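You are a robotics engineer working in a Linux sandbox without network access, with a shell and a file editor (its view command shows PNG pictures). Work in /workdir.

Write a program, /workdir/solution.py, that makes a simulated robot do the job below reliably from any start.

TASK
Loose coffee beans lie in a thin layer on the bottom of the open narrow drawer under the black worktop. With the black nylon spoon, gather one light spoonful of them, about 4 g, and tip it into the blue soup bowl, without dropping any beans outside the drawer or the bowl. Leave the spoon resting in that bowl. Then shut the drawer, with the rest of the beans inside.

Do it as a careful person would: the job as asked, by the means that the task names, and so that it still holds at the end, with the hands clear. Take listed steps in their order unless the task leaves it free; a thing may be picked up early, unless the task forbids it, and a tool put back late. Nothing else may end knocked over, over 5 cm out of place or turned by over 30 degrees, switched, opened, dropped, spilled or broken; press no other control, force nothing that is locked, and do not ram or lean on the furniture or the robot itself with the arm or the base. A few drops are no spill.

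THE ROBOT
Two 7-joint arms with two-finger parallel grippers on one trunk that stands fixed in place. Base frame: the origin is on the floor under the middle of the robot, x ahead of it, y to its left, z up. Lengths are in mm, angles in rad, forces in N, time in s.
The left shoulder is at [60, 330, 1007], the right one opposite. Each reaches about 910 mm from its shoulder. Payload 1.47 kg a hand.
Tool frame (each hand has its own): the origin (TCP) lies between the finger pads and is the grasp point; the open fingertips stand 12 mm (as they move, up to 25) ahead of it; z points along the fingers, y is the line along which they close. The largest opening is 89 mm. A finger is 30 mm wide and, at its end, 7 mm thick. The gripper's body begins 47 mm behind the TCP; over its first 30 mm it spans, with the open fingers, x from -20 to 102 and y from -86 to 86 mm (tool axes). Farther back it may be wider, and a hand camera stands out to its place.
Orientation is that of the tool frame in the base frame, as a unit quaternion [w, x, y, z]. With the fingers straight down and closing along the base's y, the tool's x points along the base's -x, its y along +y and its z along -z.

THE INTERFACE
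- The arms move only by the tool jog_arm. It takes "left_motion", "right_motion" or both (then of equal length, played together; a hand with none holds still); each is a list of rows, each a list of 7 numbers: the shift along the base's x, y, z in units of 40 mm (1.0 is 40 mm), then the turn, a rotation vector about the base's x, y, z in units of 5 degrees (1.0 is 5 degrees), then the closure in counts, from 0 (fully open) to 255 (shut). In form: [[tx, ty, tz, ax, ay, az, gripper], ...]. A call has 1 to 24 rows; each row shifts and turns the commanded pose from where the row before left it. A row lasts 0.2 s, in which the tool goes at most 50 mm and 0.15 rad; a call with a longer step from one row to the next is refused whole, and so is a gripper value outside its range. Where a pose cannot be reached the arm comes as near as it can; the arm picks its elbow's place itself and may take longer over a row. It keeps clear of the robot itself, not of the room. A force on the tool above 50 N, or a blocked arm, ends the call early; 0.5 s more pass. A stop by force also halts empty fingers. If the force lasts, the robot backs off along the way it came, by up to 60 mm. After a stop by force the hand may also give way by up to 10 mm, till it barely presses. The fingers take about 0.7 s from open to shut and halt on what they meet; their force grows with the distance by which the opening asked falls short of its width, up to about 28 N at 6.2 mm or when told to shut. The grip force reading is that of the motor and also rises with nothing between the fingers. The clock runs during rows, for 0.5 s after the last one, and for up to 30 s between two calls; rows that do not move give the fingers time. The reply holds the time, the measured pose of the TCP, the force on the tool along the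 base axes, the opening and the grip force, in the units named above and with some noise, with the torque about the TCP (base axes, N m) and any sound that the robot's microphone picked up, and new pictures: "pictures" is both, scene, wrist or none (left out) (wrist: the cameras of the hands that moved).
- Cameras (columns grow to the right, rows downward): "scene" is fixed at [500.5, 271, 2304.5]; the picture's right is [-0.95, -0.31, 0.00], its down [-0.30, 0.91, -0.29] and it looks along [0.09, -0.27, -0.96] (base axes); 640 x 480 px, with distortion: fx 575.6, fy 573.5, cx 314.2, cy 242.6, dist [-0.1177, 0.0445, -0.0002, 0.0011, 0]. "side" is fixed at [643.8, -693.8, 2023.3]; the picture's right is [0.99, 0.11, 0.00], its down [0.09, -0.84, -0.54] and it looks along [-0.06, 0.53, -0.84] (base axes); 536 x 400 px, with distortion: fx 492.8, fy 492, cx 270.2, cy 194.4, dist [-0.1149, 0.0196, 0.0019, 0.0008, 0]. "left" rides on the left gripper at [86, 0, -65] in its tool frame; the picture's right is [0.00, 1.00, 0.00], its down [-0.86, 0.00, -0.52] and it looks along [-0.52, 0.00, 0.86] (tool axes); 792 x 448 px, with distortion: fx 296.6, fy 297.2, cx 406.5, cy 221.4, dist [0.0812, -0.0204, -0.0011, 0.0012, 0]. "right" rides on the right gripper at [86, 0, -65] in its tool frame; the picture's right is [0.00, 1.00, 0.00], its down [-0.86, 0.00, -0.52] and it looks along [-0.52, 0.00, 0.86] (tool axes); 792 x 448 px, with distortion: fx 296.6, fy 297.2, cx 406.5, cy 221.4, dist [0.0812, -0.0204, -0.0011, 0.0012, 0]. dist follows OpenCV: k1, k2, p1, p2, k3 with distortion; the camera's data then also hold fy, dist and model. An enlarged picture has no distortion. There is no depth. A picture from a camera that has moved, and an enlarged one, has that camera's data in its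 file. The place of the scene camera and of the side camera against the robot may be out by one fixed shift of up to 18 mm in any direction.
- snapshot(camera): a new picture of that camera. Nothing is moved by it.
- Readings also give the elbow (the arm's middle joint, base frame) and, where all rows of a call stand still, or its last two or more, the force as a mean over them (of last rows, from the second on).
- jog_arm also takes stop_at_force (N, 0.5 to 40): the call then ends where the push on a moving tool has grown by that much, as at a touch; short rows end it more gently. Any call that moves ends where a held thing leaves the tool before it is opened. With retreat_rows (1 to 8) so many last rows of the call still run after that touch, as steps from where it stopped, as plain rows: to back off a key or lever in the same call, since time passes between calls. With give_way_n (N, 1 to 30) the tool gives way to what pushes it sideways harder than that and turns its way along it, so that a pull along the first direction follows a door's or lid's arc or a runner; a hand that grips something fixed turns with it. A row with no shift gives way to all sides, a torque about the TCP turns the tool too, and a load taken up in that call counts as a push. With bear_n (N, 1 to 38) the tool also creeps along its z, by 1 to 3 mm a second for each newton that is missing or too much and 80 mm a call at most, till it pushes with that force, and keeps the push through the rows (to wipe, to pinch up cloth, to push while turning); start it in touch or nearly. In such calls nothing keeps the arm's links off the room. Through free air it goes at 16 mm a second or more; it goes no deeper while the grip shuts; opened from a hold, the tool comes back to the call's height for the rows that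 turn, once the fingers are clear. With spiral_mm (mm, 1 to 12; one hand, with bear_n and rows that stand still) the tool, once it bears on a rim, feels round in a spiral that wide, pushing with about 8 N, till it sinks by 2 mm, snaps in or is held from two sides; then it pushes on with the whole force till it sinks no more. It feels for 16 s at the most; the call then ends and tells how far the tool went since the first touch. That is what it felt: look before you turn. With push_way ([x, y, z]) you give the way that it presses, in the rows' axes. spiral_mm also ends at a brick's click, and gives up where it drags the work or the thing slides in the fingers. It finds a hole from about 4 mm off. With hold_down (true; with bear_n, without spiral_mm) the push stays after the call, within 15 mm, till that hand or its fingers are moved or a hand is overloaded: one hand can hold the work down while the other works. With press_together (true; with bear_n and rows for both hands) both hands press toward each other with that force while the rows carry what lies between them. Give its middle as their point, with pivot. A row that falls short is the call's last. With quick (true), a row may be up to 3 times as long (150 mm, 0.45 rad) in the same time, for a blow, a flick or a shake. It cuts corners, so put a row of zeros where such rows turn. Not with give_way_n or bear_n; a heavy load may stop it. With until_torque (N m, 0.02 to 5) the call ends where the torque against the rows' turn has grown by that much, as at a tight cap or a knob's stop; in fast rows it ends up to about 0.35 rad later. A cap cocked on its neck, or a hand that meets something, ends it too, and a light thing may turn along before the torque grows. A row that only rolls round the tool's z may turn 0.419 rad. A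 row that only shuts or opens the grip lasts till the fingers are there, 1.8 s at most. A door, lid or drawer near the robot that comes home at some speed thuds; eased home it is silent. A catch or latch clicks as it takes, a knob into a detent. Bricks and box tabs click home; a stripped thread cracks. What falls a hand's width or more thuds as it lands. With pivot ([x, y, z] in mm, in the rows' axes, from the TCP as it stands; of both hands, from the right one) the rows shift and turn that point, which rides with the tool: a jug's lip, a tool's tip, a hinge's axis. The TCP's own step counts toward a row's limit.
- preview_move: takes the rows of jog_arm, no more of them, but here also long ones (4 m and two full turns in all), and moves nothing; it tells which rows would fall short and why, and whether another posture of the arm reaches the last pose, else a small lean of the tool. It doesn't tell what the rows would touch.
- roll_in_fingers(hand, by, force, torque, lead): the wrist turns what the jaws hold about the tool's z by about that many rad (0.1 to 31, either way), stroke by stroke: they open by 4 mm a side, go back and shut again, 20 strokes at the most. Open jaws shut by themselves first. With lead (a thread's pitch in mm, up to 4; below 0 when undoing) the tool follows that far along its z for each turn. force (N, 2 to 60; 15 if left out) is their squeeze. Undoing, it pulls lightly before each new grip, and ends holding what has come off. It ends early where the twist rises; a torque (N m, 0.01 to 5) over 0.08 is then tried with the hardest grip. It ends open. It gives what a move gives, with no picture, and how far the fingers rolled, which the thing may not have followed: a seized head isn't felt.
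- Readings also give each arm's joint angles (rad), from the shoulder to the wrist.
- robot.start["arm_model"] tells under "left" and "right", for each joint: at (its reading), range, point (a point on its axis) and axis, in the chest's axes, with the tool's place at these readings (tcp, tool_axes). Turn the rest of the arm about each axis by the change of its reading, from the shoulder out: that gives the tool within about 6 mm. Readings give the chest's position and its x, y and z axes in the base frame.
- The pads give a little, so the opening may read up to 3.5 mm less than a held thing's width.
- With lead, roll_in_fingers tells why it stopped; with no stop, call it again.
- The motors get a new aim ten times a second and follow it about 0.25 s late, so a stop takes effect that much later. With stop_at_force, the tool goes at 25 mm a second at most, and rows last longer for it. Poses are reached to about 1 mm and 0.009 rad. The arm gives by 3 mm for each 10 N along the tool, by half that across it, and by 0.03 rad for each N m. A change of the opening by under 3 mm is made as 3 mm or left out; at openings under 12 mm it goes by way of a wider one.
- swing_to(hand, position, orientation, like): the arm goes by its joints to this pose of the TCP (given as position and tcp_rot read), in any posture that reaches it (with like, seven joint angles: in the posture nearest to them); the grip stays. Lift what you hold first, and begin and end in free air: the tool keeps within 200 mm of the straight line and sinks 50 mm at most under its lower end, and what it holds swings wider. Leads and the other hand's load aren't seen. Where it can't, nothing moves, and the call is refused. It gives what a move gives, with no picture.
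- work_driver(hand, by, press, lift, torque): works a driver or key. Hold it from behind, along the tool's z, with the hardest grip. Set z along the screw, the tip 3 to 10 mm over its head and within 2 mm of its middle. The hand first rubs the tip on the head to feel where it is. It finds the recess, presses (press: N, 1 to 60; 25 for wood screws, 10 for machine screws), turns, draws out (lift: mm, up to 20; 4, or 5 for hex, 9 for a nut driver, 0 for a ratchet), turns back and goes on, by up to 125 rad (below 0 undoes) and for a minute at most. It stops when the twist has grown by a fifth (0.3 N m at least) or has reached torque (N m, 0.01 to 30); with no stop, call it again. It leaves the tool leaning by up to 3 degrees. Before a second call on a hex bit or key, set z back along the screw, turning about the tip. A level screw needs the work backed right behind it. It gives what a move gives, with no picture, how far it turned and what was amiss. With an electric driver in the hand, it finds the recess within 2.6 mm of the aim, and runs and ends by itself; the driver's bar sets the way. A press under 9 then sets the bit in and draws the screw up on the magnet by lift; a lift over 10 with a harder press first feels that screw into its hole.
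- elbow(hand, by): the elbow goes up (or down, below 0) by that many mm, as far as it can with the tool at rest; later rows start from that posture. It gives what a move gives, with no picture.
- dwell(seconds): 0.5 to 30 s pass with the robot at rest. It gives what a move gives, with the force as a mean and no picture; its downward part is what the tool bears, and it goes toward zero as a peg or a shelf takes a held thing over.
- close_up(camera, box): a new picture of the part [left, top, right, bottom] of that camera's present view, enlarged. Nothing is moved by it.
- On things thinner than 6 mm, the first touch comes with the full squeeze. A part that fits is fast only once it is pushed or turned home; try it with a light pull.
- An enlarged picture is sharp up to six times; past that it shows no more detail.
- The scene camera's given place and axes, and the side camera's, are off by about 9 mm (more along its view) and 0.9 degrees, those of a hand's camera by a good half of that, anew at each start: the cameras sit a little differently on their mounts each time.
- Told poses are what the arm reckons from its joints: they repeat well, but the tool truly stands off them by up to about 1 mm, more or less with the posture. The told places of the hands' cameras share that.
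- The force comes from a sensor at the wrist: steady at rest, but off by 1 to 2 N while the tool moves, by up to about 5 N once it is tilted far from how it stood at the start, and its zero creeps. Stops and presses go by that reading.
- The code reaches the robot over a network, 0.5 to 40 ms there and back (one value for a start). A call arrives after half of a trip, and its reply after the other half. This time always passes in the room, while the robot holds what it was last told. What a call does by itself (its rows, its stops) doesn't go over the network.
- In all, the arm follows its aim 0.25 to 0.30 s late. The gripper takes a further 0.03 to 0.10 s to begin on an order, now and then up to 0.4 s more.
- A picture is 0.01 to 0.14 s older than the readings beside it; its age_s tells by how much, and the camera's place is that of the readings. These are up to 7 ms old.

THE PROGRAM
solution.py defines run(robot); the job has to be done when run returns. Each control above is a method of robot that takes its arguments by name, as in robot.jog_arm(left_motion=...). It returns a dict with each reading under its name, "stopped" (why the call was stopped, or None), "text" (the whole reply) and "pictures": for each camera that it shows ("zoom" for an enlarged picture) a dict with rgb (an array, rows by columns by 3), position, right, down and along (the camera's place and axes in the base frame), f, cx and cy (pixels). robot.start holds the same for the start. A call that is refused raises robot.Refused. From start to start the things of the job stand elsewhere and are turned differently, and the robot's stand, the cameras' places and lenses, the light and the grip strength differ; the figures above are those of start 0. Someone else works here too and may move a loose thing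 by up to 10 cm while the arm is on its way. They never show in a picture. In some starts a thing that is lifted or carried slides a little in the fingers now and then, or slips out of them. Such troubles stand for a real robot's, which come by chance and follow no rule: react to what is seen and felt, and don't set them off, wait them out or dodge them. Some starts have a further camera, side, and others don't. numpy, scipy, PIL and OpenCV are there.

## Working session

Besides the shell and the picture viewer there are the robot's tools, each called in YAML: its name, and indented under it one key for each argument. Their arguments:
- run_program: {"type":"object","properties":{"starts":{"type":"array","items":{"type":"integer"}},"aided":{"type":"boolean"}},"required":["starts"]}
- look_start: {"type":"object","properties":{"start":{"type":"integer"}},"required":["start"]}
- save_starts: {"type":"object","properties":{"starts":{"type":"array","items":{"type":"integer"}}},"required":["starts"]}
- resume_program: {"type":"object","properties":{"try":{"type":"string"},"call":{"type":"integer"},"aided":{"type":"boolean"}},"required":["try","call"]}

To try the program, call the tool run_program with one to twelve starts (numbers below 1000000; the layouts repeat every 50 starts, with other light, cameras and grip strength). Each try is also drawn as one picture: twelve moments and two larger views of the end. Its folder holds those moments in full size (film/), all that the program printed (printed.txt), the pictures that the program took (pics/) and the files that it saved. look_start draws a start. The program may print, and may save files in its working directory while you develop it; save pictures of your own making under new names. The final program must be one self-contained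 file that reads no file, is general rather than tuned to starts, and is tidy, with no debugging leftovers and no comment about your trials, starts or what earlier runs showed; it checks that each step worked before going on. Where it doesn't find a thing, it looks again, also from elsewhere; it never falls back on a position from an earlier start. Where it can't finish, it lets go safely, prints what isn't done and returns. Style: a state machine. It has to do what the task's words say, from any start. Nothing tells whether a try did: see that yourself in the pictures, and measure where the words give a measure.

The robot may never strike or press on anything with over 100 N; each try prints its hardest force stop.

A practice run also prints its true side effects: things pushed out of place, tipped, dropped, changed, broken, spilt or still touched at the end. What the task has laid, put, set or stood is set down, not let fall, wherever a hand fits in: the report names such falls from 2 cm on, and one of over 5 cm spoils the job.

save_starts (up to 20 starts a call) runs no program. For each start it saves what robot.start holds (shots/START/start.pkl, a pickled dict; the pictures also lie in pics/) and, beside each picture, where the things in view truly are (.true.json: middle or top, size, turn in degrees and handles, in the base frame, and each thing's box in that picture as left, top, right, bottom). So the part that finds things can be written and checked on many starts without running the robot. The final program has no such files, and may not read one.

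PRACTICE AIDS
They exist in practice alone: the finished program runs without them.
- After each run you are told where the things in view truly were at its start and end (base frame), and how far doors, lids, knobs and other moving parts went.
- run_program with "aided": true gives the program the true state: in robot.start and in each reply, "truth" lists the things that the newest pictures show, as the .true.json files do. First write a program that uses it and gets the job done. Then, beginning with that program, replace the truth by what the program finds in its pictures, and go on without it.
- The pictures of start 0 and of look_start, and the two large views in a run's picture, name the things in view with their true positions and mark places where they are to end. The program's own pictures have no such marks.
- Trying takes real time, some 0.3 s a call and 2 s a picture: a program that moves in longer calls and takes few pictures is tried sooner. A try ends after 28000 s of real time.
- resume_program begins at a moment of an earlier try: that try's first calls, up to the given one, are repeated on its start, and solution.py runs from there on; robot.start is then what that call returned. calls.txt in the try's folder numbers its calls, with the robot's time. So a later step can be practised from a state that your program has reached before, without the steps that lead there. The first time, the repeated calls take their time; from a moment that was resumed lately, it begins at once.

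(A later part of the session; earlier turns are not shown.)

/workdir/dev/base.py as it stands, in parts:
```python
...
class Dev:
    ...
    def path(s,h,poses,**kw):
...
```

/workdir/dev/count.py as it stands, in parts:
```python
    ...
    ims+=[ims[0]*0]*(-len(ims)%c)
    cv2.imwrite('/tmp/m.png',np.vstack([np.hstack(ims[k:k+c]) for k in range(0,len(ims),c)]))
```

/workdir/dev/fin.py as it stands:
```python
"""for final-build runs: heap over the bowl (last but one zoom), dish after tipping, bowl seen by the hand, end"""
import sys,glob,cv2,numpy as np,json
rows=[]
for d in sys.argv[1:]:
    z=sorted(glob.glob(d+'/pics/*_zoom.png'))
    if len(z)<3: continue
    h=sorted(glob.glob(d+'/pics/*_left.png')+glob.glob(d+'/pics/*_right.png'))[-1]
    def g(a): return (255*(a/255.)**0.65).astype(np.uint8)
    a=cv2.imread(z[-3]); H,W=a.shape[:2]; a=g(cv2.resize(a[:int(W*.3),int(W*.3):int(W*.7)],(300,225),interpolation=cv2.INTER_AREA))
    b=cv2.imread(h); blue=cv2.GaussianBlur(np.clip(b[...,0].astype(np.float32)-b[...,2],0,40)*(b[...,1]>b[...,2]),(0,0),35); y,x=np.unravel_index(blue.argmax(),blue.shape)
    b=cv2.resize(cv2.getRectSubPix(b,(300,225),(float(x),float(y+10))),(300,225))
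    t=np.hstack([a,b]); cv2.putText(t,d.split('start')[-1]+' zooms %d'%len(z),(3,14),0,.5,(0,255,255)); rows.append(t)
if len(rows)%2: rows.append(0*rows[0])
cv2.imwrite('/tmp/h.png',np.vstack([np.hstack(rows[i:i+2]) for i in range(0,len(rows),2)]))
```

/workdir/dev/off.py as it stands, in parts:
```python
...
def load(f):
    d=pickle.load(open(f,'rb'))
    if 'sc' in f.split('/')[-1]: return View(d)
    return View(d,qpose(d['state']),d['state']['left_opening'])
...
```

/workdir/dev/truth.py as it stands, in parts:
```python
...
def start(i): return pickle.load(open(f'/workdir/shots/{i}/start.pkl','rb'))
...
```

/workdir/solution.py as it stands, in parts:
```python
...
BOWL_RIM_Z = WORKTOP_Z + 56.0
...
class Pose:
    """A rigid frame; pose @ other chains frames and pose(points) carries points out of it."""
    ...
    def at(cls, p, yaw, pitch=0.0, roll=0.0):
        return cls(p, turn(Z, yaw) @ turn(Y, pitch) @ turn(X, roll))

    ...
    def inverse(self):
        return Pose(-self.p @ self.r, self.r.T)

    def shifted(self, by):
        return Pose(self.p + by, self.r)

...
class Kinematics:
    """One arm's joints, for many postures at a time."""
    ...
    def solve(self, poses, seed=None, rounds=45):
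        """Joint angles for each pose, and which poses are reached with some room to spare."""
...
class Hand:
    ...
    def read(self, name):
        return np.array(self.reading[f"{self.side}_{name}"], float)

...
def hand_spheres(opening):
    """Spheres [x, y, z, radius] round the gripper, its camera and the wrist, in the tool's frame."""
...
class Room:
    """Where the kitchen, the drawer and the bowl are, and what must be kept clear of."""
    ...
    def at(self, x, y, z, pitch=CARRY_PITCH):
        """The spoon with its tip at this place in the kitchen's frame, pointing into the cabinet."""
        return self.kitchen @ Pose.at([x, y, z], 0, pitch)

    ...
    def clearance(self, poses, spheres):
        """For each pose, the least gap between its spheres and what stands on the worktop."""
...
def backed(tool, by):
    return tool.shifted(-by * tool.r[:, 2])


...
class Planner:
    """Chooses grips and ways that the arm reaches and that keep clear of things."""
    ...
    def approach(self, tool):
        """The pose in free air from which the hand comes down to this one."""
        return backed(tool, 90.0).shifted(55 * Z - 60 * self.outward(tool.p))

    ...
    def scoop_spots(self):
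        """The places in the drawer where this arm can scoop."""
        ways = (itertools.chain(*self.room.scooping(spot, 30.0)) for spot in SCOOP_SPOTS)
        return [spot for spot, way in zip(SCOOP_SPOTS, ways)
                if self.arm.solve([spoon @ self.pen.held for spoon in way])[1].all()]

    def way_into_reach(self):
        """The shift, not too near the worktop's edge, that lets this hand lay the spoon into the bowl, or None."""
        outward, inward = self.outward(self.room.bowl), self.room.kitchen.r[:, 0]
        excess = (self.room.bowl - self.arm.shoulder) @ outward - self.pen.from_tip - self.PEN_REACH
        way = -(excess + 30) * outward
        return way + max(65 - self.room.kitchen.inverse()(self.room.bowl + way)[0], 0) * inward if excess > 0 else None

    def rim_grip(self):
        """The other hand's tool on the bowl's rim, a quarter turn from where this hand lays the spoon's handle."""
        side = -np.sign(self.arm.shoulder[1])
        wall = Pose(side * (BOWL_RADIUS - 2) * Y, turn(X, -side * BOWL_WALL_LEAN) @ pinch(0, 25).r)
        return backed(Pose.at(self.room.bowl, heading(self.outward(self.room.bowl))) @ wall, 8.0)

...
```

```bash
cd /workdir && for d in runs/048_start*; do echo "$d: $(awk '/STATE/{s=$2} /follow:|preview short/{print s, substr($0,1,90)}' $d/log.txt | grep -v '^shift_spoon.*grown\|^take_spoon.*grown\|^ease_home' | cut -c1-100 | uniq -c | tr '\n' ';')"; done
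cat > /tmp/e.py <<'E'
import pickle,sys,numpy as np
sys.path.insert(0,'/workdir')
from solution import *
st=pickle.load(open('shots/36/start.pkl','rb')); room=Room(); L,R=(Planner(Kinematics(st,s),room) for s in ('left','right'))
rng=np.random.default_rng(0); n=far=bad=0
while far<120:
    n+=1
    if rng.random()<.78: yaw=rng.uniform(-7,7); base=[rng.uniform(-660,-578),rng.triangular(-10,180,300),0]
    else: yaw=rng.uniform(37,48); base=[rng.uniform(-640,-520),rng.uniform(170,640),0]
    room.kitchen=Pose.at(base,-yaw).inverse(); b=[rng.uniform(60,210),rng.uniform(-95,230),BOWL_RIM_Z]; room.bowl=room.kitchen(b)
    S,H=L,R
    if yaw>20 and base[1]>420 and len(L.scoop_spots())<min(len(R.scoop_spots()),2): S,H=R,L
    w=S.way_into_reach()
    if w is None: continue
    far+=1; t=S.rim_grip(); T=[t,backed(t,45),H.approach(t)]; gap=room.clearance(T[1:],hand_spheres(38)[8:]).min(); T+=[x.shifted(w) for x in T]
    ok=H.arm.solve(T)[1]
    if not ok.all() or gap<10: bad+=1; print(round(yaw),np.round(base),np.round(b),round(np.linalg.norm(w)),ok*1,round(gap),'LR'[S is R])
print(n,far,bad)
E
python3 dev/build.py; OMP_NUM_THREADS=1 python3 /tmp/e.py
```

```text
runs/048_start1038:       1 shift_spoon   follow: stopped in row 13 (left hand): the force on the tool changed by as much as was;      1 take_spoon   follow: stopped in row 12 (left hand): the force on the tool changed by as much as was ;      1 go_to_front   preview short;
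runs/048_start1089:       1 shift_spoon   follow: stopped in row 12 (left hand): the force on the tool changed by as much as was;      1 take_spoon   follow: stopped in row 12 (left hand): the force on the tool changed by as much as was ;      1 go_to_front   preview short;
runs/048_start50:       1 shift_spoon   follow: stopped in row 12 (left hand): the force on the tool changed by as much as was;      1 take_spoon   follow: stopped in row 12 (left hand): the force on the tool changed by as much as was ;
runs/048_start57:       1 shift_spoon   follow: stopped in row 13 (left hand): the force on the tool changed by as much as was;      1 take_spoon   follow: stopped in row 12 (left hand): the force on the tool changed by as much as was ;
runs/048_start74:       1 shift_spoon   follow: stopped in row 12 (left hand): the force on the tool changed by as much as was;      1 shift_spoon   follow: stopped in row 13 (left hand): the force on the tool changed by as much as was;      1 take_spoon   follow: stopped in row 12 (left hand): the force on the tool changed by as much as was ;
runs/048_start86:       1 shift_spoon   follow: stopped in row 13 (left hand): the force on the tool changed by as much as was;      1 take_spoon   follow: stopped in row 12 (left hand): the force on the tool changed by as much as was ;      1 go_to_front   preview short;
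runs/048_start94:       1 take_spoon   follow: stopped in row 12 (left hand): the force on the tool changed by as much as was ;
1533 lines
43 [-599.  638.    0.] [107. -36. 971.] 48 [0 0 0 0 0 0] 75 R
45 [-557.  599.    0.] [183. -37. 971.] 87 [0 0 0 0 1 1] 33 R
41 [-620.  582.    0.] [194. -79. 971.] 139 [0 0 0 0 0 1] 23 R
45 [-531.  613.    0.] [180. -55. 971.] 70 [0 0 0 0 0 1] 31 R
42 [-625.  570.    0.] [182. -51. 971.] 124 [0 0 0 0 0 1] 38 R
45 [-599.  602.    0.] [167.  13. 971.] 93 [0 0 1 1 1 1] 63 R
37 [-617.  628.    0.] [146. -52. 971.] 77 [0 0 0 0 0 0] 67 R
45 [-601.  609.    0.] [189.  31. 971.] 115 [0 0 1 1 1 1] 53 R
45 [-626.  612.    0.] [186.  49. 971.] 127 [0 0 1 1 1 1] 67 R
44 [-581.  588.    0.] [125. -15. 971.] 38 [0 0 1 0 1 1] 75 R
46 [-586.  577.    0.] [108. -75. 971.] 48 [0 0 1 0 0 1] 75 R
37 [-631.  525.    0.] [125. -47. 971.] 36 [0 0 0 0 0 1] 75 R
48 [-611.  617.    0.] [130. -79. 971.] 83 [0 0 0 0 0 1] 75 R
47 [-581.  586.    0.] [127. -49. 971.] 64 [0 0 1 1 1 1] 75 R
43 [-566.  624.    0.] [158.  54. 971.] 35 [0 0 1 1 1 1] 75 R
40 [-589.  533.    0.] [184. -52. 971.] 73 [0 0 0 0 0 1] 40 R
45 [-618.  633.    0.] [204. -50. 971.] 154 [0 0 0 0 0 1] 11 R
44 [-606.  639.    0.] [104.  -8. 971.] 44 [0 0 0 0 0 1] 75 R
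47 [-564.  597.    0.] [132. -62. 971.] 65 [0 0 1 0 1 1] 75 R
47 [-598.  624.    0.] [140. -78. 971.] 91 [0 0 0 0 0 1] 69 R
40 [-620.  491.    0.] [191. -78. 971.] 45 [0 0 0 0 0 0] 72 L
41 [-632.  631.    0.] [127. -51. 971.] 73 [0 0 0 0 0 0] 75 R
47 [-591.  618.    0.] [190. -87. 971.] 141 [0 0 0 0 0 1] 20 R
40 [-629.  565.    0.] [ 97. -75. 971.] 36 [0 0 0 0 0 0] 75 R
42 [-558.  631.    0.] [142. -93. 971.] 65 [0 0 0 0 0 0] 64 R
41 [-585.  599.    0.] [149. -41. 971.] 58 [0 0 0 0 0 1] 67 R
40 [-633.  555.    0.] [168.  42. 971.] 81 [0 0 1 1 1 1] 75 R
45 [-587.  586.    0.] [173. -60. 971.] 109 [0 0 0 0 1 1] 42 R
45 [-568.  622.    0.] [177.  12. 971.] 81 [0 0 1 1 1 1] 50 R
40 [-640.  614.    0.] [109. -64. 971.] 54 [0 0 0 0 0 0] 75 R
39 [-588.  525.    0.] [204. -90. 971.] 78 [0 0 0 0 0 0] 72 L
44 [-534.  588.    0.] [181. -20. 971.] 45 [0 0 1 0 1 1] 38 R
42 [-622.  563.    0.] [171.  23. 971.] 90 [0 0 1 1 1 1] 70 R
2033 120 33
```

```bash
cd /workdir && python3 dev/build.py; awk 'length>120{print FILENAME": "FNR}' solution.py; grep -c "open(\|pickle\|imwrite" solution.py; rm -rf dev/src_v5; cp -r src dev/src_v5; python3 - <<'E'
import re
s=open('solution.py').read()
names=set(re.findall(r'def (\w+)',s))|set(re.findall(r'^\s*([A-Z_]{3,}) =',s,re.M))|set(re.findall(r'self\.(\w+) =',s))
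print([n for n in names if len(re.findall(r'\b'+n+r'\b',s))<2])
E
```

```text
1533 lines
0
['__call__', '__matmul__']
```

run_program:
  starts: [512338,700120,84431,391507,263914,958226,140769,622553,46,47,48,49]
  aided: false

```text
start 512338: the program ran to its end; ended at 440 s after 218 calls; force stops 0; side effects: none; picture: runs/049_start512338/film.png
truly, at the start (base frame, mm): nylon spoon middle [691.0, -54.0, 919.0], turned -11.0 degrees; narrow cabinet drawer middle [393.0, -237.0, 767.0], slid to 420.0 (shut 0.0, open 430.0); soup bowl middle [749.0, -353.0, 943.0], turned -19.0 degrees
truly, at the end (base frame, mm): nylon spoon middle [713.0, -322.0, 963.0], turned -132.0 degrees; narrow cabinet drawer middle [810.0, -283.0, 767.0], slid to -0.0 (shut 0.0, open 430.0); soup bowl middle [748.0, -353.0, 943.0], turned -21.0 degrees; dishwasher start button middle [590.0, -47.0, 805.0], slid to -0.0 (shut 0.0, open 2.0); dishwasher dry button middle [594.0, -13.0, 805.0], slid to -0.0 (shut 0.0, open 2.0); dishwasher cycle button middle [597.0, 17.0, 812.0], slid to -0.0 (shut 0.0, open 2.0); front left burner knob middle [510.0, -591.0, 842.0], turned to 0.0 degrees (shut 0.0, open 200.0); sign slider middle [607.0, 156.0, 599.0], slid to -0.0 (shut 0.0, open 88.0)
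truly, parts that move: narrow cabinet drawer slides from 0 (shut) to 430 (open) mm: 420 at the start, -0 to 420 on the way, -0 at the end; dishwasher start button slides from 0 (shut) to 2 (open) mm: -0 at the start, -0 to -0 on the way, -0 at the end; dishwasher dry button slides from 0 (shut) to 2 (open) mm: -0 at the start, -0 to -0 on the way, -0 at the end; dishwasher cycle button slides from 0 (shut) to 2 (open) mm: -0 at the start, -0 to -0 on the way, -0 at the end; front left burner knob turns from 0 (shut) to 200 (open) degrees: 0 at the start, 0 to 0 on the way, 0 at the end; foil box lid turns from 0 (shut) to 130 (open) degrees: 58 at the start, 58 to 58 on the way, 58 at the end; sign slider slides from 0 (shut) to 88 (open) mm: -0 at the start, -0 to -0 on the way, -0 at the end; back left burner knob turns from 0 (shut) to 200 (open) degrees: 0 at the start, 0 to 0 on the way, 0 at the end

start 700120: the program ran to its end; ended at 250 s after 127 calls; force stops 0; side effects: none; picture: runs/049_start700120/film.png
truly, at the start (base frame, mm): nylon spoon middle [748.0, 387.0, 919.0], turned -101.0 degrees; narrow cabinet drawer middle [684.0, -199.0, 767.0], slid to 420.0 (shut 0.0, open 430.0); soup bowl middle [767.0, 113.0, 943.0], turned 104.0 degrees; oven mitt middle [626.0, 790.0, 933.0], turned -55.0 degrees
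truly, at the end (base frame, mm): nylon spoon middle [727.0, 88.0, 963.0], turned -58.0 degrees; narrow cabinet drawer middle [971.0, 108.0, 767.0], slid to -0.0 (shut 0.0, open 430.0); soup bowl middle [767.0, 113.0, 943.0], turned 104.0 degrees; dishwasher start button middle [649.0, 72.0, 805.0], slid to -0.0 (shut 0.0, open 2.0); dishwasher dry button middle [625.0, 95.0, 805.0], slid to -0.0 (shut 0.0, open 2.0); front left burner knob middle [1038.0, -318.0, 842.0], turned to 0.0 degrees (shut 0.0, open 200.0); sign slider middle [497.0, 207.0, 599.0], slid to -0.0 (shut 0.0, open 88.0)
truly, parts that move: narrow cabinet drawer slides from 0 (shut) to 430 (open) mm: 420 at the start, -0 to 420 on the way, -0 at the end; dishwasher start button slides from 0 (shut) to 2 (open) mm: -0 at the start, -0 to -0 on the way, -0 at the end; dishwasher dry button slides from 0 (shut) to 2 (open) mm: -0 at the start, -0 to -0 on the way, -0 at the end; dishwasher cycle button slides from 0 (shut) to 2 (open) mm: -0 at the start, -0 to -0 on the way, -0 at the end; foil box lid turns from 0 (shut) to 130 (open) degrees: 58 at the start, 58 to 58 on the way, 58 at the end; sign slider slides from 0 (shut) to 88 (open) mm: -0 at the start, -0 to -0 on the way, -0 at the end; front left burner knob turns from 0 (shut) to 200 (open) degrees: 0 at the start, 0 to 0 on the way, 0 at the end; back left burner knob turns from 0 (shut) to 200 (open) degrees: 0 at the start, 0 to 0 on the way, 0 at the end

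start 84431: the program ran to its end; ended at 216 s after 106 calls; force stops 0; side effects: none; picture: runs/049_start84431/film.png
truly, at the start (base frame, mm): nylon spoon middle [720.0, 594.0, 919.0], turned 17.0 degrees; narrow cabinet drawer middle [599.0, -49.0, 767.0], slid to 420.0 (shut 0.0, open 430.0); soup bowl middle [881.0, 132.0, 943.0], turned 118.0 degrees
truly, at the end (base frame, mm): nylon spoon middle [837.0, 145.0, 964.0], turned -102.0 degrees; narrow cabinet drawer middle [926.0, 216.0, 767.0], slid to -0.0 (shut 0.0, open 430.0); soup bowl middle [881.0, 132.0, 943.0], turned 118.0 degrees; front left burner knob middle [934.0, -215.0, 842.0], turned to 0.0 degrees (shut 0.0, open 200.0); sign slider middle [469.0, 379.0, 599.0], slid to -0.0 (shut 0.0, open 88.0)
truly, parts that move: narrow cabinet drawer slides from 0 (shut) to 430 (open) mm: 420 at the start, -0 to 420 on the way, -0 at the end; dishwasher start button slides from 0 (shut) to 2 (open) mm: -0 at the start, -0 to -0 on the way, -0 at the end; dishwasher dry button slides from 0 (shut) to 2 (open) mm: -0 at the start, -0 to -0 on the way, -0 at the end; dishwasher cycle button slides from 0 (shut) to 2 (open) mm: -0 at the start, -0 to -0 on the way, -0 at the end; front left burner knob turns from 0 (shut) to 200 (open) degrees: 0 at the start, 0 to 0 on the way, 0 at the end; foil box lid turns from 0 (shut) to 130 (open) degrees: 58 at the start, 58 to 58 on the way, 58 at the end; sign slider slides from 0 (shut) to 88 (open) mm: -0 at the start, -0 to -0 on the way, -0 at the end; back left burner knob turns from 0 (shut) to 200 (open) degrees: 0 at the start, 0 to 0 on the way, 0 at the end

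start 391507: the program ran to its end; ended at 184 s after 95 calls; force stops 0; side effects: none; picture: runs/049_start391507/film.png
truly, at the start (base frame, mm): nylon spoon middle [795.0, 319.0, 919.0], turned -177.0 degrees; narrow cabinet drawer middle [385.0, -178.0, 767.0], slid to 420.0 (shut 0.0, open 430.0); soup bowl middle [780.0, -180.0, 943.0], turned -30.0 degrees
truly, at the end (base frame, mm): nylon spoon middle [743.0, -151.0, 963.0], turned -124.0 degrees; narrow cabinet drawer middle [805.0, -182.0, 767.0], slid to -0.0 (shut 0.0, open 430.0); soup bowl middle [780.0, -180.0, 943.0], turned -30.0 degrees; dishwasher start button middle [561.0, 31.0, 805.0], slid to -0.0 (shut 0.0, open 2.0); front left burner knob middle [537.0, -519.0, 842.0], turned to 0.0 degrees (shut 0.0, open 200.0); sign slider middle [557.0, 234.0, 599.0], slid to -0.0 (shut 0.0, open 88.0)
truly, parts that move: narrow cabinet drawer slides from 0 (shut) to 430 (open) mm: 420 at the start, -0 to 420 on the way, -0 at the end; dishwasher cycle button slides from 0 (shut) to 2 (open) mm: -0 at the start, -0 to -0 on the way, -0 at the end; dishwasher dry button slides from 0 (shut) to 2 (open) mm: -0 at the start, -0 to -0 on the way, -0 at the end; dishwasher start button slides from 0 (shut) to 2 (open) mm: -0 at the start, -0 to -0 on the way, -0 at the end; front left burner knob turns from 0 (shut) to 200 (open) degrees: 0 at the start, 0 to 0 on the way, 0 at the end; foil box lid turns from 0 (shut) to 130 (open) degrees: 58 at the start, 58 to 58 on the way, 58 at the end; sign slider slides from 0 (shut) to 88 (open) mm: -0 at the start, -0 to -0 on the way, -0 at the end; back left burner knob turns from 0 (shut) to 200 (open) degrees: 0 at the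 start, 0 to 0 on the way, 0 at the end

start 263914: the program ran to its end; ended at 208 s after 99 calls; force stops 0; side effects: none; picture: runs/049_start263914/film.png
truly, at the start (base frame, mm): nylon spoon middle [821.0, 264.0, 919.0], turned 179.0 degrees; narrow cabinet drawer middle [391.0, -155.0, 767.0], slid to 420.0 (shut 0.0, open 430.0); soup bowl middle [792.0, -58.0, 943.0], turned -54.0 degrees
truly, at the end (base frame, mm): nylon spoon middle [750.0, -37.0, 964.0], turned -118.0 degrees; narrow cabinet drawer middle [810.0, -184.0, 767.0], slid to -0.0 (shut 0.0, open 430.0); soup bowl middle [792.0, -58.0, 943.0], turned -54.0 degrees; dishwasher start button middle [580.0, 43.0, 805.0], slid to -0.0 (shut 0.0, open 2.0); dishwasher dry button middle [582.0, 77.0, 805.0], slid to -0.0 (shut 0.0, open 2.0); dishwasher cycle button middle [585.0, 107.0, 812.0], slid to -0.0 (shut 0.0, open 2.0); front left burner knob middle [522.0, -504.0, 842.0], turned to 0.0 degrees (shut 0.0, open 200.0); sign slider middle [588.0, 247.0, 599.0], slid to -0.0 (shut 0.0, open 88.0)
truly, parts that move: narrow cabinet drawer slides from 0 (shut) to 430 (open) mm: 420 at the start, -0 to 420 on the way, -0 at the end; dishwasher cycle button slides from 0 (shut) to 2 (open) mm: -0 at the start, -0 to -0 on the way, -0 at the end; dishwasher dry button slides from 0 (shut) to 2 (open) mm: -0 at the start, -0 to -0 on the way, -0 at the end; dishwasher start button slides from 0 (shut) to 2 (open) mm: -0 at the start, -0 to -0 on the way, -0 at the end; foil box lid turns from 0 (shut) to 130 (open) degrees: 58 at the start, 58 to 58 on the way, 58 at the end; sign slider slides from 0 (shut) to 88 (open) mm: -0 at the start, -0 to -0 on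 the way, -0 at the end; front left burner knob turns from 0 (shut) to 200 (open) degrees: 0 at the start, 0 to 0 on the way, 0 at the end; back left burner knob turns from 0 (shut) to 200 (open) degrees: 0 at the start, 0 to 0 on the way, 0 at the end

start 958226: the program ran to its end; ended at 232 s after 119 calls; force stops 0; side effects: none; picture: runs/049_start958226/film.png
truly, at the start (base frame, mm): nylon spoon middle [818.0, 178.0, 919.0], turned 8.0 degrees; narrow cabinet drawer middle [404.0, -194.0, 767.0], slid to 420.0 (shut 0.0, open 430.0); soup bowl middle [694.0, -37.0, 943.0], turned 35.0 degrees
truly, at the end (base frame, mm): nylon spoon middle [655.0, -11.0, 963.0], turned -117.0 degrees; narrow cabinet drawer middle [824.0, -172.0, 767.0], slid to -0.0 (shut 0.0, open 430.0); soup bowl middle [694.0, -37.0, 943.0], turned 35.0 degrees; dishwasher start button middle [568.0, 26.0, 805.0], slid to -0.0 (shut 0.0, open 2.0); dishwasher cycle button middle [564.0, 90.0, 812.0], slid to -0.0 (shut 0.0, open 2.0); front left burner knob middle [577.0, -525.0, 842.0], turned to 0.0 degrees (shut 0.0, open 200.0); sign slider middle [551.0, 229.0, 599.0], slid to -0.0 (shut 0.0, open 88.0)
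truly, parts that move: narrow cabinet drawer slides from 0 (shut) to 430 (open) mm: 420 at the start, -0 to 420 on the way, -0 at the end; dishwasher cycle button slides from 0 (shut) to 2 (open) mm: -0 at the start, -0 to -0 on the way, -0 at the end; dishwasher dry button slides from 0 (shut) to 2 (open) mm: -0 at the start, -0 to -0 on the way, -0 at the end; dishwasher start button slides from 0 (shut) to 2 (open) mm: -0 at the start, -0 to -0 on the way, -0 at the end; front left burner knob turns from 0 (shut) to 200 (open) degrees: 0 at the start, 0 to 0 on the way, 0 at the end; foil box lid turns from 0 (shut) to 130 (open) degrees: 58 at the start, 58 to 58 on the way, 58 at the end; sign slider slides from 0 (shut) to 88 (open) mm: -0 at the start, -0 to -0 on the way, -0 at the end; back left burner knob turns from 0 (shut) to 200 (open) degrees: 0 at the start, 0 to 0 on the way, 0 at the end

start 140769: the program ran to its end; ended at 278 s after 135 calls; force stops 0; side effects: none; picture: runs/049_start140769/film.png
truly, at the start (base frame, mm): nylon spoon middle [696.0, 6.0, 919.0], turned 151.0 degrees; narrow cabinet drawer middle [388.0, -190.0, 767.0], slid to 420.0 (shut 0.0, open 430.0); soup bowl middle [707.0, -136.0, 943.0], turned -43.0 degrees
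truly, at the end (base frame, mm): nylon spoon middle [668.0, -107.0, 964.0], turned -125.0 degrees; narrow cabinet drawer middle [808.0, -186.0, 767.0], slid to -0.0 (shut 0.0, open 430.0); soup bowl middle [707.0, -136.0, 943.0], turned -43.0 degrees; dishwasher start button middle [561.0, 22.0, 805.0], slid to -0.0 (shut 0.0, open 2.0); dishwasher dry button middle [560.0, 56.0, 805.0], slid to -0.0 (shut 0.0, open 2.0); dishwasher cycle button middle [560.0, 86.0, 812.0], slid to -0.0 (shut 0.0, open 2.0); front left burner knob middle [546.0, -528.0, 842.0], turned to 0.0 degrees (shut 0.0, open 200.0); sign slider middle [553.0, 226.0, 599.0], slid to -0.0 (shut 0.0, open 88.0)
truly, parts that move: narrow cabinet drawer slides from 0 (shut) to 430 (open) mm: 420 at the start, -0 to 420 on the way, -0 at the end; dishwasher cycle button slides from 0 (shut) to 2 (open) mm: -0 at the start, -0 to -0 on the way, -0 at the end; dishwasher dry button slides from 0 (shut) to 2 (open) mm: -0 at the start, -0 to -0 on the way, -0 at the end; dishwasher start button slides from 0 (shut) to 2 (open) mm: -0 at the start, -0 to -0 on the way, -0 at the end; front left burner knob turns from 0 (shut) to 200 (open) degrees: 0 at the start, 0 to 0 on the way, 0 at the end; foil box lid turns from 0 (shut) to 130 (open) degrees: 58 at the start, 58 to 58 on the way, 58 at the end; sign slider slides from 0 (shut) to 88 (open) mm: -0 at the start, -0 to -0 on the way, -0 at the end; back left burner knob turns from 0 (shut) to 200 (open) degrees: 0 at the start, 0 to 0 on the way, 0 at the end

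start 622553: the program ran to its end; ended at 151 s after 73 calls; force stops 0; side effects: none; picture: runs/049_start622553/film.png
truly, at the start (base frame, mm): nylon spoon middle [841.0, 386.0, 919.0], turned -139.0 degrees; narrow cabinet drawer middle [424.0, -128.0, 767.0], slid to 420.0 (shut 0.0, open 430.0); soup bowl middle [790.0, 36.0, 943.0], turned 101.0 degrees
truly, at the end (base frame, mm): nylon spoon middle [745.0, 52.0, 963.0], turned -112.0 degrees; narrow cabinet drawer middle [844.0, -111.0, 767.0], slid to -0.0 (shut 0.0, open 430.0); soup bowl middle [790.0, 36.0, 943.0], turned 101.0 degrees; dishwasher start button middle [590.0, 89.0, 805.0], slid to -0.0 (shut 0.0, open 2.0); dishwasher dry button middle [589.0, 123.0, 805.0], slid to -0.0 (shut 0.0, open 2.0); dishwasher cycle button middle [588.0, 153.0, 812.0], slid to -0.0 (shut 0.0, open 2.0); front left burner knob middle [593.0, -461.0, 842.0], turned to 0.0 degrees (shut 0.0, open 200.0); sign slider middle [576.0, 293.0, 599.0], slid to -0.0 (shut 0.0, open 88.0)
truly, parts that move: narrow cabinet drawer slides from 0 (shut) to 430 (open) mm: 420 at the start, -0 to 420 on the way, -0 at the end; dishwasher cycle button slides from 0 (shut) to 2 (open) mm: -0 at the start, -0 to -0 on the way, -0 at the end; dishwasher dry button slides from 0 (shut) to 2 (open) mm: -0 at the start, -0 to -0 on the way, -0 at the end; dishwasher start button slides from 0 (shut) to 2 (open) mm: -0 at the start, -0 to -0 on the way, -0 at the end; front left burner knob turns from 0 (shut) to 200 (open) degrees: 0 at the start, 0 to 0 on the way, 0 at the end; foil box lid turns from 0 (shut) to 130 (open) degrees: 58 at the start, 58 to 58 on the way, 58 at the end; sign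 slider slides from 0 (shut) to 88 (open) mm: -0 at the start, -0 to -0 on the way, -0 at the end; back left burner knob turns from 0 (shut) to 200 (open) degrees: 0 at the start, 0 to 0 on the way, 0 at the end

start 46: the program ran to its end; ended at 233 s after 114 calls; force stops 0; side effects: none; picture: runs/049_start46/film.png
truly, at the start (base frame, mm): nylon spoon middle [736.0, 27.0, 919.0], turned -16.0 degrees; narrow cabinet drawer middle [424.0, -171.0, 767.0], slid to 420.0 (shut 0.0, open 430.0); soup bowl middle [749.0, -210.0, 943.0], turned -34.0 degrees
truly, at the end (base frame, mm): nylon spoon middle [711.0, -181.0, 964.0], turned -130.0 degrees; narrow cabinet drawer middle [844.0, -165.0, 767.0], slid to -0.0 (shut 0.0, open 430.0); soup bowl middle [749.0, -210.0, 943.0], turned -34.0 degrees; dishwasher start button middle [596.0, 42.0, 805.0], slid to -0.0 (shut 0.0, open 2.0); dishwasher dry button middle [595.0, 76.0, 805.0], slid to -0.0 (shut 0.0, open 2.0); dishwasher cycle button middle [595.0, 106.0, 812.0], slid to -0.0 (shut 0.0, open 2.0); front left burner knob middle [585.0, -508.0, 842.0], turned to 0.0 degrees (shut 0.0, open 200.0); sign slider middle [587.0, 246.0, 599.0], slid to -0.0 (shut 0.0, open 88.0)
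truly, parts that move: narrow cabinet drawer slides from 0 (shut) to 430 (open) mm: 420 at the start, -0 to 420 on the way, -0 at the end; dishwasher start button slides from 0 (shut) to 2 (open) mm: -0 at the start, -0 to -0 on the way, -0 at the end; dishwasher dry button slides from 0 (shut) to 2 (open) mm: -0 at the start, -0 to -0 on the way, -0 at the end; dishwasher cycle button slides from 0 (shut) to 2 (open) mm: -0 at the start, -0 to -0 on the way, -0 at the end; front left burner knob turns from 0 (shut) to 200 (open) degrees: 0 at the start, 0 to 0 on the way, 0 at the end; foil box lid turns from 0 (shut) to 130 (open) degrees: 58 at the start, 58 to 58 on the way, 58 at the end; sign slider slides from 0 (shut) to 88 (open) mm: -0 at the start, -0 to -0 on the way, -0 at the end; back left burner knob turns from 0 (shut) to 200 (open) degrees: 0 at the start, 0 to 0 on the way, 0 at the end

start 47: the program ran to its end; ended at 148 s after 75 calls; force stops 0; side effects: none; picture: runs/049_start47/film.png
truly, at the start (base frame, mm): nylon spoon middle [743.0, 239.0, 919.0], turned -154.0 degrees; narrow cabinet drawer middle [432.0, -143.0, 767.0], slid to 420.0 (shut 0.0, open 430.0); soup bowl middle [736.0, -212.0, 943.0], turned 120.0 degrees
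truly, at the end (base frame, mm): nylon spoon middle [697.0, -184.0, 964.0], turned -132.0 degrees; narrow cabinet drawer middle [851.0, -166.0, 767.0], slid to -0.0 (shut 0.0, open 430.0); soup bowl middle [736.0, -212.0, 943.0], turned 120.0 degrees; dishwasher start button middle [618.0, 57.0, 805.0], slid to -0.0 (shut 0.0, open 2.0); dishwasher dry button middle [620.0, 91.0, 805.0], slid to -0.0 (shut 0.0, open 2.0); dishwasher cycle button middle [621.0, 121.0, 812.0], slid to -0.0 (shut 0.0, open 2.0); front left burner knob middle [569.0, -491.0, 842.0], turned to 0.0 degrees (shut 0.0, open 200.0); sign slider middle [623.0, 261.0, 599.0], slid to -0.0 (shut 0.0, open 88.0)
truly, parts that move: narrow cabinet drawer slides from 0 (shut) to 430 (open) mm: 420 at the start, -0 to 420 on the way, -0 at the end; dishwasher start button slides from 0 (shut) to 2 (open) mm: -0 at the start, -0 to -0 on the way, -0 at the end; dishwasher dry button slides from 0 (shut) to 2 (open) mm: -0 at the start, -0 to -0 on the way, -0 at the end; dishwasher cycle button slides from 0 (shut) to 2 (open) mm: -0 at the start, -0 to -0 on the way, -0 at the end; front left burner knob turns from 0 (shut) to 200 (open) degrees: 0 at the start, 0 to 0 on the way, 0 at the end; foil box lid turns from 0 (shut) to 130 (open) degrees: 58 at the start, 58 to 58 on the way, 58 at the end; sign slider slides from 0 (shut) to 88 (open) mm: -0 at the start, -0 to -0 on the way, -0 at the end; back left burner knob turns from 0 (shut) to 200 (open) degrees: 0 at the start, 0 to 0 on the way, 0 at the end

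start 48: the program ran to its end; ended at 194 s after 97 calls; force stops 0; side effects: none; picture: runs/049_start48/film.png
truly, at the start (base frame, mm): nylon spoon middle [808.0, 132.0, 919.0], turned 128.0 degrees; narrow cabinet drawer middle [435.0, -26.0, 767.0], slid to 420.0 (shut 0.0, open 430.0); soup bowl middle [791.0, -91.0, 943.0], turned -7.0 degrees
truly, at the end (base frame, mm): nylon spoon middle [750.0, -67.0, 963.0], turned -118.0 degrees; narrow cabinet drawer middle [855.0, -36.0, 767.0], slid to -0.0 (shut 0.0, open 430.0); soup bowl middle [791.0, -91.0, 943.0], turned -7.0 degrees; dishwasher start button middle [614.0, 180.0, 805.0], slid to -0.0 (shut 0.0, open 2.0); dishwasher dry button middle [615.0, 214.0, 805.0], slid to -0.0 (shut 0.0, open 2.0); dishwasher cycle button middle [616.0, 244.0, 812.0], slid to -0.0 (shut 0.0, open 2.0); front left burner knob middle [582.0, -369.0, 842.0], turned to 0.0 degrees (shut 0.0, open 200.0); sign slider middle [613.0, 384.0, 599.0], slid to -0.0 (shut 0.0, open 88.0)
truly, parts that move: narrow cabinet drawer slides from 0 (shut) to 430 (open) mm: 420 at the start, -0 to 420 on the way, -0 at the end; dishwasher cycle button slides from 0 (shut) to 2 (open) mm: -0 at the start, -0 to -0 on the way, -0 at the end; dishwasher dry button slides from 0 (shut) to 2 (open) mm: -0 at the start, -0 to -0 on the way, -0 at the end; dishwasher start button slides from 0 (shut) to 2 (open) mm: -0 at the start, -0 to -0 on the way, -0 at the end; front left burner knob turns from 0 (shut) to 200 (open) degrees: 0 at the start, 0 to 0 on the way, 0 at the end; foil box lid turns from 0 (shut) to 130 (open) degrees: 58 at the start, 58 to 58 on the way, 58 at the end; sign slider slides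 from 0 (shut) to 88 (open) mm: -0 at the start, -0 to -0 on the way, -0 at the end; back left burner knob turns from 0 (shut) to 200 (open) degrees: 0 at the start, 0 to 0 on the way, 0 at the end

start 49: the program ran to its end; ended at 230 s after 115 calls; force stops 0; side effects: none; picture: runs/049_start49/film.png
truly, at the start (base frame, mm): nylon spoon middle [681.0, 213.0, 919.0], turned 126.0 degrees; narrow cabinet drawer middle [404.0, -239.0, 767.0], slid to 420.0 (shut 0.0, open 430.0); soup bowl middle [665.0, -201.0, 943.0], turned -90.0 degrees; dishwasher cycle button middle [559.0, 47.0, 812.0], slid to -0.0 (shut 0.0, open 2.0); dishwasher dry button middle [561.0, 17.0, 805.0], slid to -0.0 (shut 0.0, open 2.0); dishwasher start button middle [564.0, -17.0, 805.0], slid to -0.0 (shut 0.0, open 2.0)
truly, at the end (base frame, mm): nylon spoon middle [630.0, -168.0, 963.0], turned -135.0 degrees; narrow cabinet drawer middle [823.0, -210.0, 767.0], slid to -0.0 (shut 0.0, open 430.0); soup bowl middle [665.0, -201.0, 943.0], turned -90.0 degrees; dishwasher start button middle [564.0, -17.0, 805.0], slid to -0.0 (shut 0.0, open 2.0); dishwasher cycle button middle [559.0, 47.0, 812.0], slid to -0.0 (shut 0.0, open 2.0); front left burner knob middle [583.0, -567.0, 842.0], turned to 0.0 degrees (shut 0.0, open 200.0); sign slider middle [544.0, 186.0, 599.0], slid to -0.0 (shut 0.0, open 88.0)
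truly, parts that move: narrow cabinet drawer slides from 0 (shut) to 430 (open) mm: 420 at the start, -0 to 420 on the way, -0 at the end; dishwasher cycle button slides from 0 (shut) to 2 (open) mm: -0 at the start, -0 to -0 on the way, -0 at the end; dishwasher dry button slides from 0 (shut) to 2 (open) mm: -0 at the start, -0 to -0 on the way, -0 at the end; dishwasher start button slides from 0 (shut) to 2 (open) mm: -0 at the start, -0 to -0 on the way, -0 at the end; front left burner knob turns from 0 (shut) to 200 (open) degrees: 0 at the start, 0 to 0 on the way, 0 at the end; foil box lid turns from 0 (shut) to 130 (open) degrees: 58 at the start, 58 to 58 on the way, 58 at the end; sign slider slides from 0 (shut) to 88 (open) mm: -0 at the start, -0 to -0 on the way, -0 at the end; back left burner knob turns from 0 (shut) to 200 (open) degrees: 0 at the start, 0 to 0 on the way, 0 at the end
```

```bash
cd /workdir && cmp solution.py runs/049_start46/solution.py && echo same && cp solution.py /tmp/final_049.py && cp solution.py dev/final_049.py && sed -i 's/\*(b\[...,1\]>b\[...,2\])/*(b[...,1]>1.15*b[...,2]+4)/' dev/fin.py && python3 dev/fin.py runs/049_start* && for d in runs/049_start*; do echo "$d $(awk '$4=="close_up"{printf "%s ", $1}' $d/calls.txt) | $(cat $d/printed.txt)"; done
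```

```text
same
runs/049_start140769 51 55 62 67 72 79 86 91 96 101 106 112  | 
runs/049_start263914 45 49 56 61 66 71 77  | 
runs/049_start391507 49 54 61 66 72  | 
runs/049_start46 52 57 64 69 74 81 86 92  | 
runs/049_start47 31 35 42 47 53  | 
runs/049_start48 52 57 64 69 75  | 
runs/049_start49 52 56 63 70 75 80 85 91  | 
runs/049_start512338 84 89 96 103 110 115 120 125 132 139 146 153 158 163 169  | 
runs/049_start622553 29 33 40 45 51  | 
runs/049_start700120 66 70 77 82 87 94 99 105  | 
runs/049_start84431 47 52 59 66 71 76 82  | 
runs/049_start958226 68 73 80 85 90 96  | 
```

View /tmp/h.png

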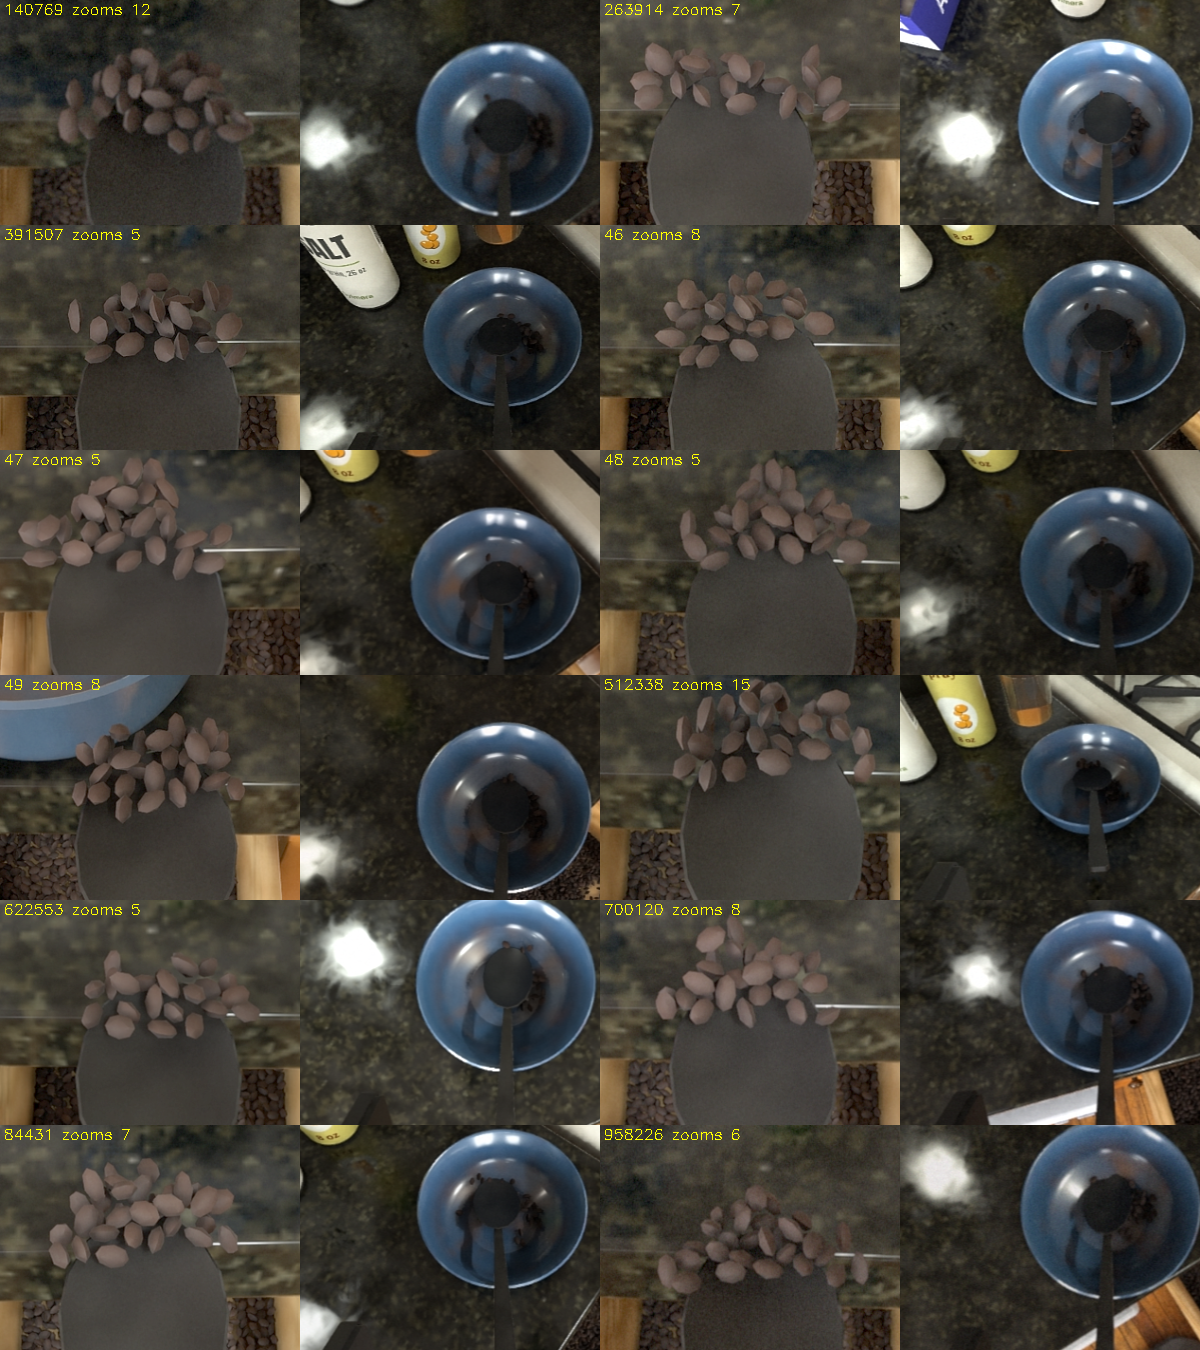

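```bash
cd /workdir && cat > /tmp/f.py <<'E'
import sys,glob,cv2,numpy as np
T=[]
for d in sys.argv[1:]:
    for f in sorted(glob.glob(d+'/pics/*_zoom.png'))[2:-2]:
        a=cv2.imread(f); H,W=a.shape[:2]; a=cv2.resize(a[:int(W*.3),int(W*.3):int(W*.7)],(240,180),interpolation=cv2.INTER_AREA); a=(255*(a/255.)**0.65).astype(np.uint8)
        cv2.putText(a,d.split('start')[-1]+' '+f.split('/')[-1][:3],(3,172),0,.5,(0,255,255)); T.append(a)
while len(T)%5: T.append(0*T[0])
cv2.imwrite('/tmp/m.png',np.vstack([np.hstack(T[i:i+5]) for i in range(0,len(T),5)]))
E
python3 /tmp/f.py runs/049_start512338 runs/049_start140769
```

```text
(no output)
```

View /tmp/m.png

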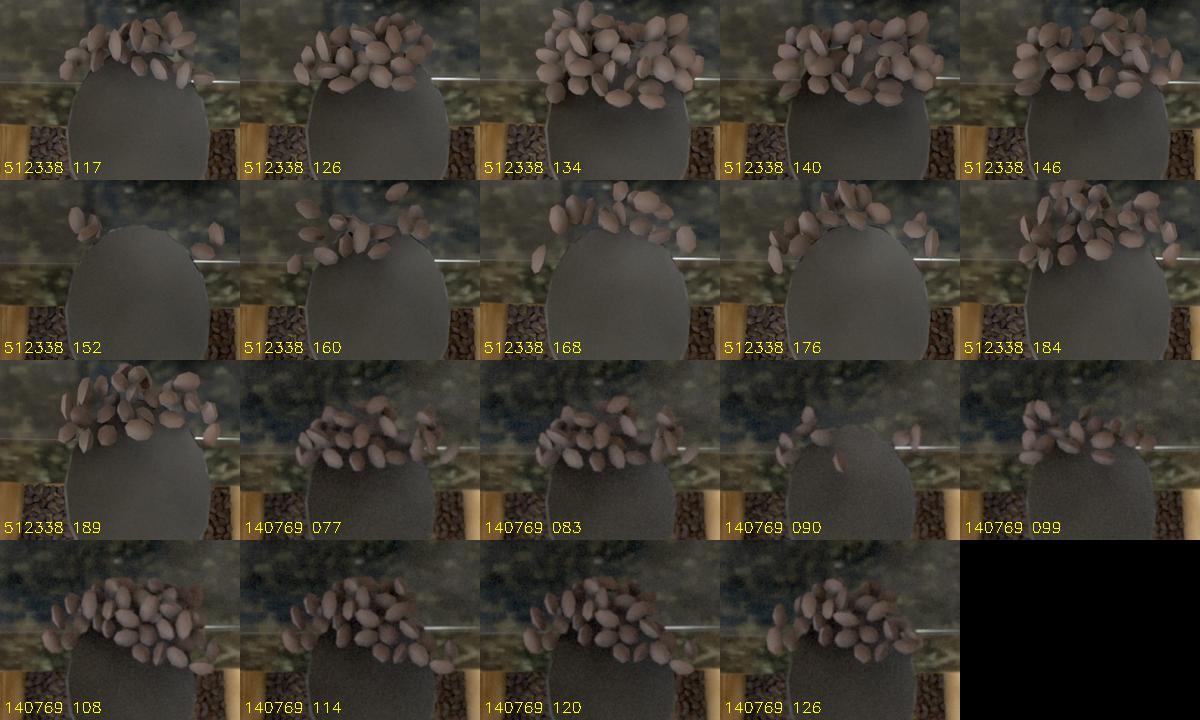

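```bash
cd /workdir && printf 'def run(robot):\n    pass\n' > solution.py
```

```text
(no output)
```

resume_program:
  try: "049_start263914"
  call: 66

```text
start 263914: the program ran to its end; ended at 135 s after 0 calls; force stops 0; side effects: spilled 3 ml or g; pan spoon is still touched; something was spilt; picture: runs/050_start263914/film.png
truly, at the start (base frame, mm): nylon spoon middle [821.0, 264.0, 919.0], turned 179.0 degrees; narrow cabinet drawer middle [391.0, -155.0, 767.0], slid to 420.0 (shut 0.0, open 430.0); soup bowl middle [792.0, -58.0, 943.0], turned -54.0 degrees
truly, at the end (base frame, mm): nylon spoon middle [469.0, -160.0, 958.0], turned -94.0 degrees; narrow cabinet drawer middle [391.0, -155.0, 767.0], slid to 420.0 (shut 0.0, open 430.0); soup bowl middle [792.0, -58.0, 943.0], turned -54.0 degrees; dishwasher start button middle [580.0, 43.0, 805.0], slid to -0.0 (shut 0.0, open 2.0); dishwasher dry button middle [582.0, 77.0, 805.0], slid to -0.0 (shut 0.0, open 2.0); dishwasher cycle button middle [585.0, 107.0, 812.0], slid to -0.0 (shut 0.0, open 2.0); front left burner knob middle [522.0, -504.0, 842.0], turned to 0.0 degrees (shut 0.0, open 200.0)
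truly, parts that move: narrow cabinet drawer slides from 0 (shut) to 430 (open) mm: 420 at the start, 420 to 420 on the way, 420 at the end; dishwasher cycle button slides from 0 (shut) to 2 (open) mm: -0 at the start, -0 to -0 on the way, -0 at the end; dishwasher dry button slides from 0 (shut) to 2 (open) mm: -0 at the start, -0 to -0 on the way, -0 at the end; dishwasher start button slides from 0 (shut) to 2 (open) mm: -0 at the start, -0 to -0 on the way, -0 at the end; foil box lid turns from 0 (shut) to 130 (open) degrees: 58 at the start, 58 to 58 on the way, 58 at the end; sign slider slides from 0 (shut) to 88 (open) mm: -0 at the start, -0 to -0 on the way, -0 at the end; front left burner knob turns from 0 (shut) to 200 (open) degrees: 0 at the start, 0 to 0 on the way, 0 at the end; back left burner knob turns from 0 (shut) to 200 (open) degrees: 0 at the start, 0 to 0 on the way, 0 at the end
```

resume_program:
  try: "049_start140769"
  call: 101

```text
start 140769: the program ran to its end; ended at 206 s after 0 calls; force stops 0; side effects: spilled 4 ml or g; pan spoon is still touched; something was spilt; picture: runs/051_start140769/film.png
truly, at the start (base frame, mm): nylon spoon middle [696.0, 6.0, 919.0], turned 151.0 degrees; narrow cabinet drawer middle [388.0, -190.0, 767.0], slid to 420.0 (shut 0.0, open 430.0); soup bowl middle [707.0, -136.0, 943.0], turned -43.0 degrees
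truly, at the end (base frame, mm): nylon spoon middle [466.0, -190.0, 961.0], turned -89.0 degrees; narrow cabinet drawer middle [388.0, -190.0, 767.0], slid to 420.0 (shut 0.0, open 430.0); soup bowl middle [707.0, -136.0, 943.0], turned -43.0 degrees; dishwasher start button middle [561.0, 22.0, 805.0], slid to -0.0 (shut 0.0, open 2.0); dishwasher dry button middle [560.0, 56.0, 805.0], slid to -0.0 (shut 0.0, open 2.0); dishwasher cycle button middle [560.0, 86.0, 812.0], slid to -0.0 (shut 0.0, open 2.0); front left burner knob middle [546.0, -528.0, 842.0], turned to 0.0 degrees (shut 0.0, open 200.0)
truly, parts that move: narrow cabinet drawer slides from 0 (shut) to 430 (open) mm: 420 at the start, 420 to 420 on the way, 420 at the end; dishwasher cycle button slides from 0 (shut) to 2 (open) mm: -0 at the start, -0 to -0 on the way, -0 at the end; dishwasher dry button slides from 0 (shut) to 2 (open) mm: -0 at the start, -0 to -0 on the way, -0 at the end; dishwasher start button slides from 0 (shut) to 2 (open) mm: -0 at the start, -0 to -0 on the way, -0 at the end; front left burner knob turns from 0 (shut) to 200 (open) degrees: 0 at the start, 0 to 0 on the way, 0 at the end; foil box lid turns from 0 (shut) to 130 (open) degrees: 58 at the start, 58 to 58 on the way, 58 at the end; sign slider slides from 0 (shut) to 88 (open) mm: -0 at the start, -0 to -0 on the way, -0 at the end; back left burner knob turns from 0 (shut) to 200 (open) degrees: 0 at the start, 0 to 0 on the way, 0 at the end
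```

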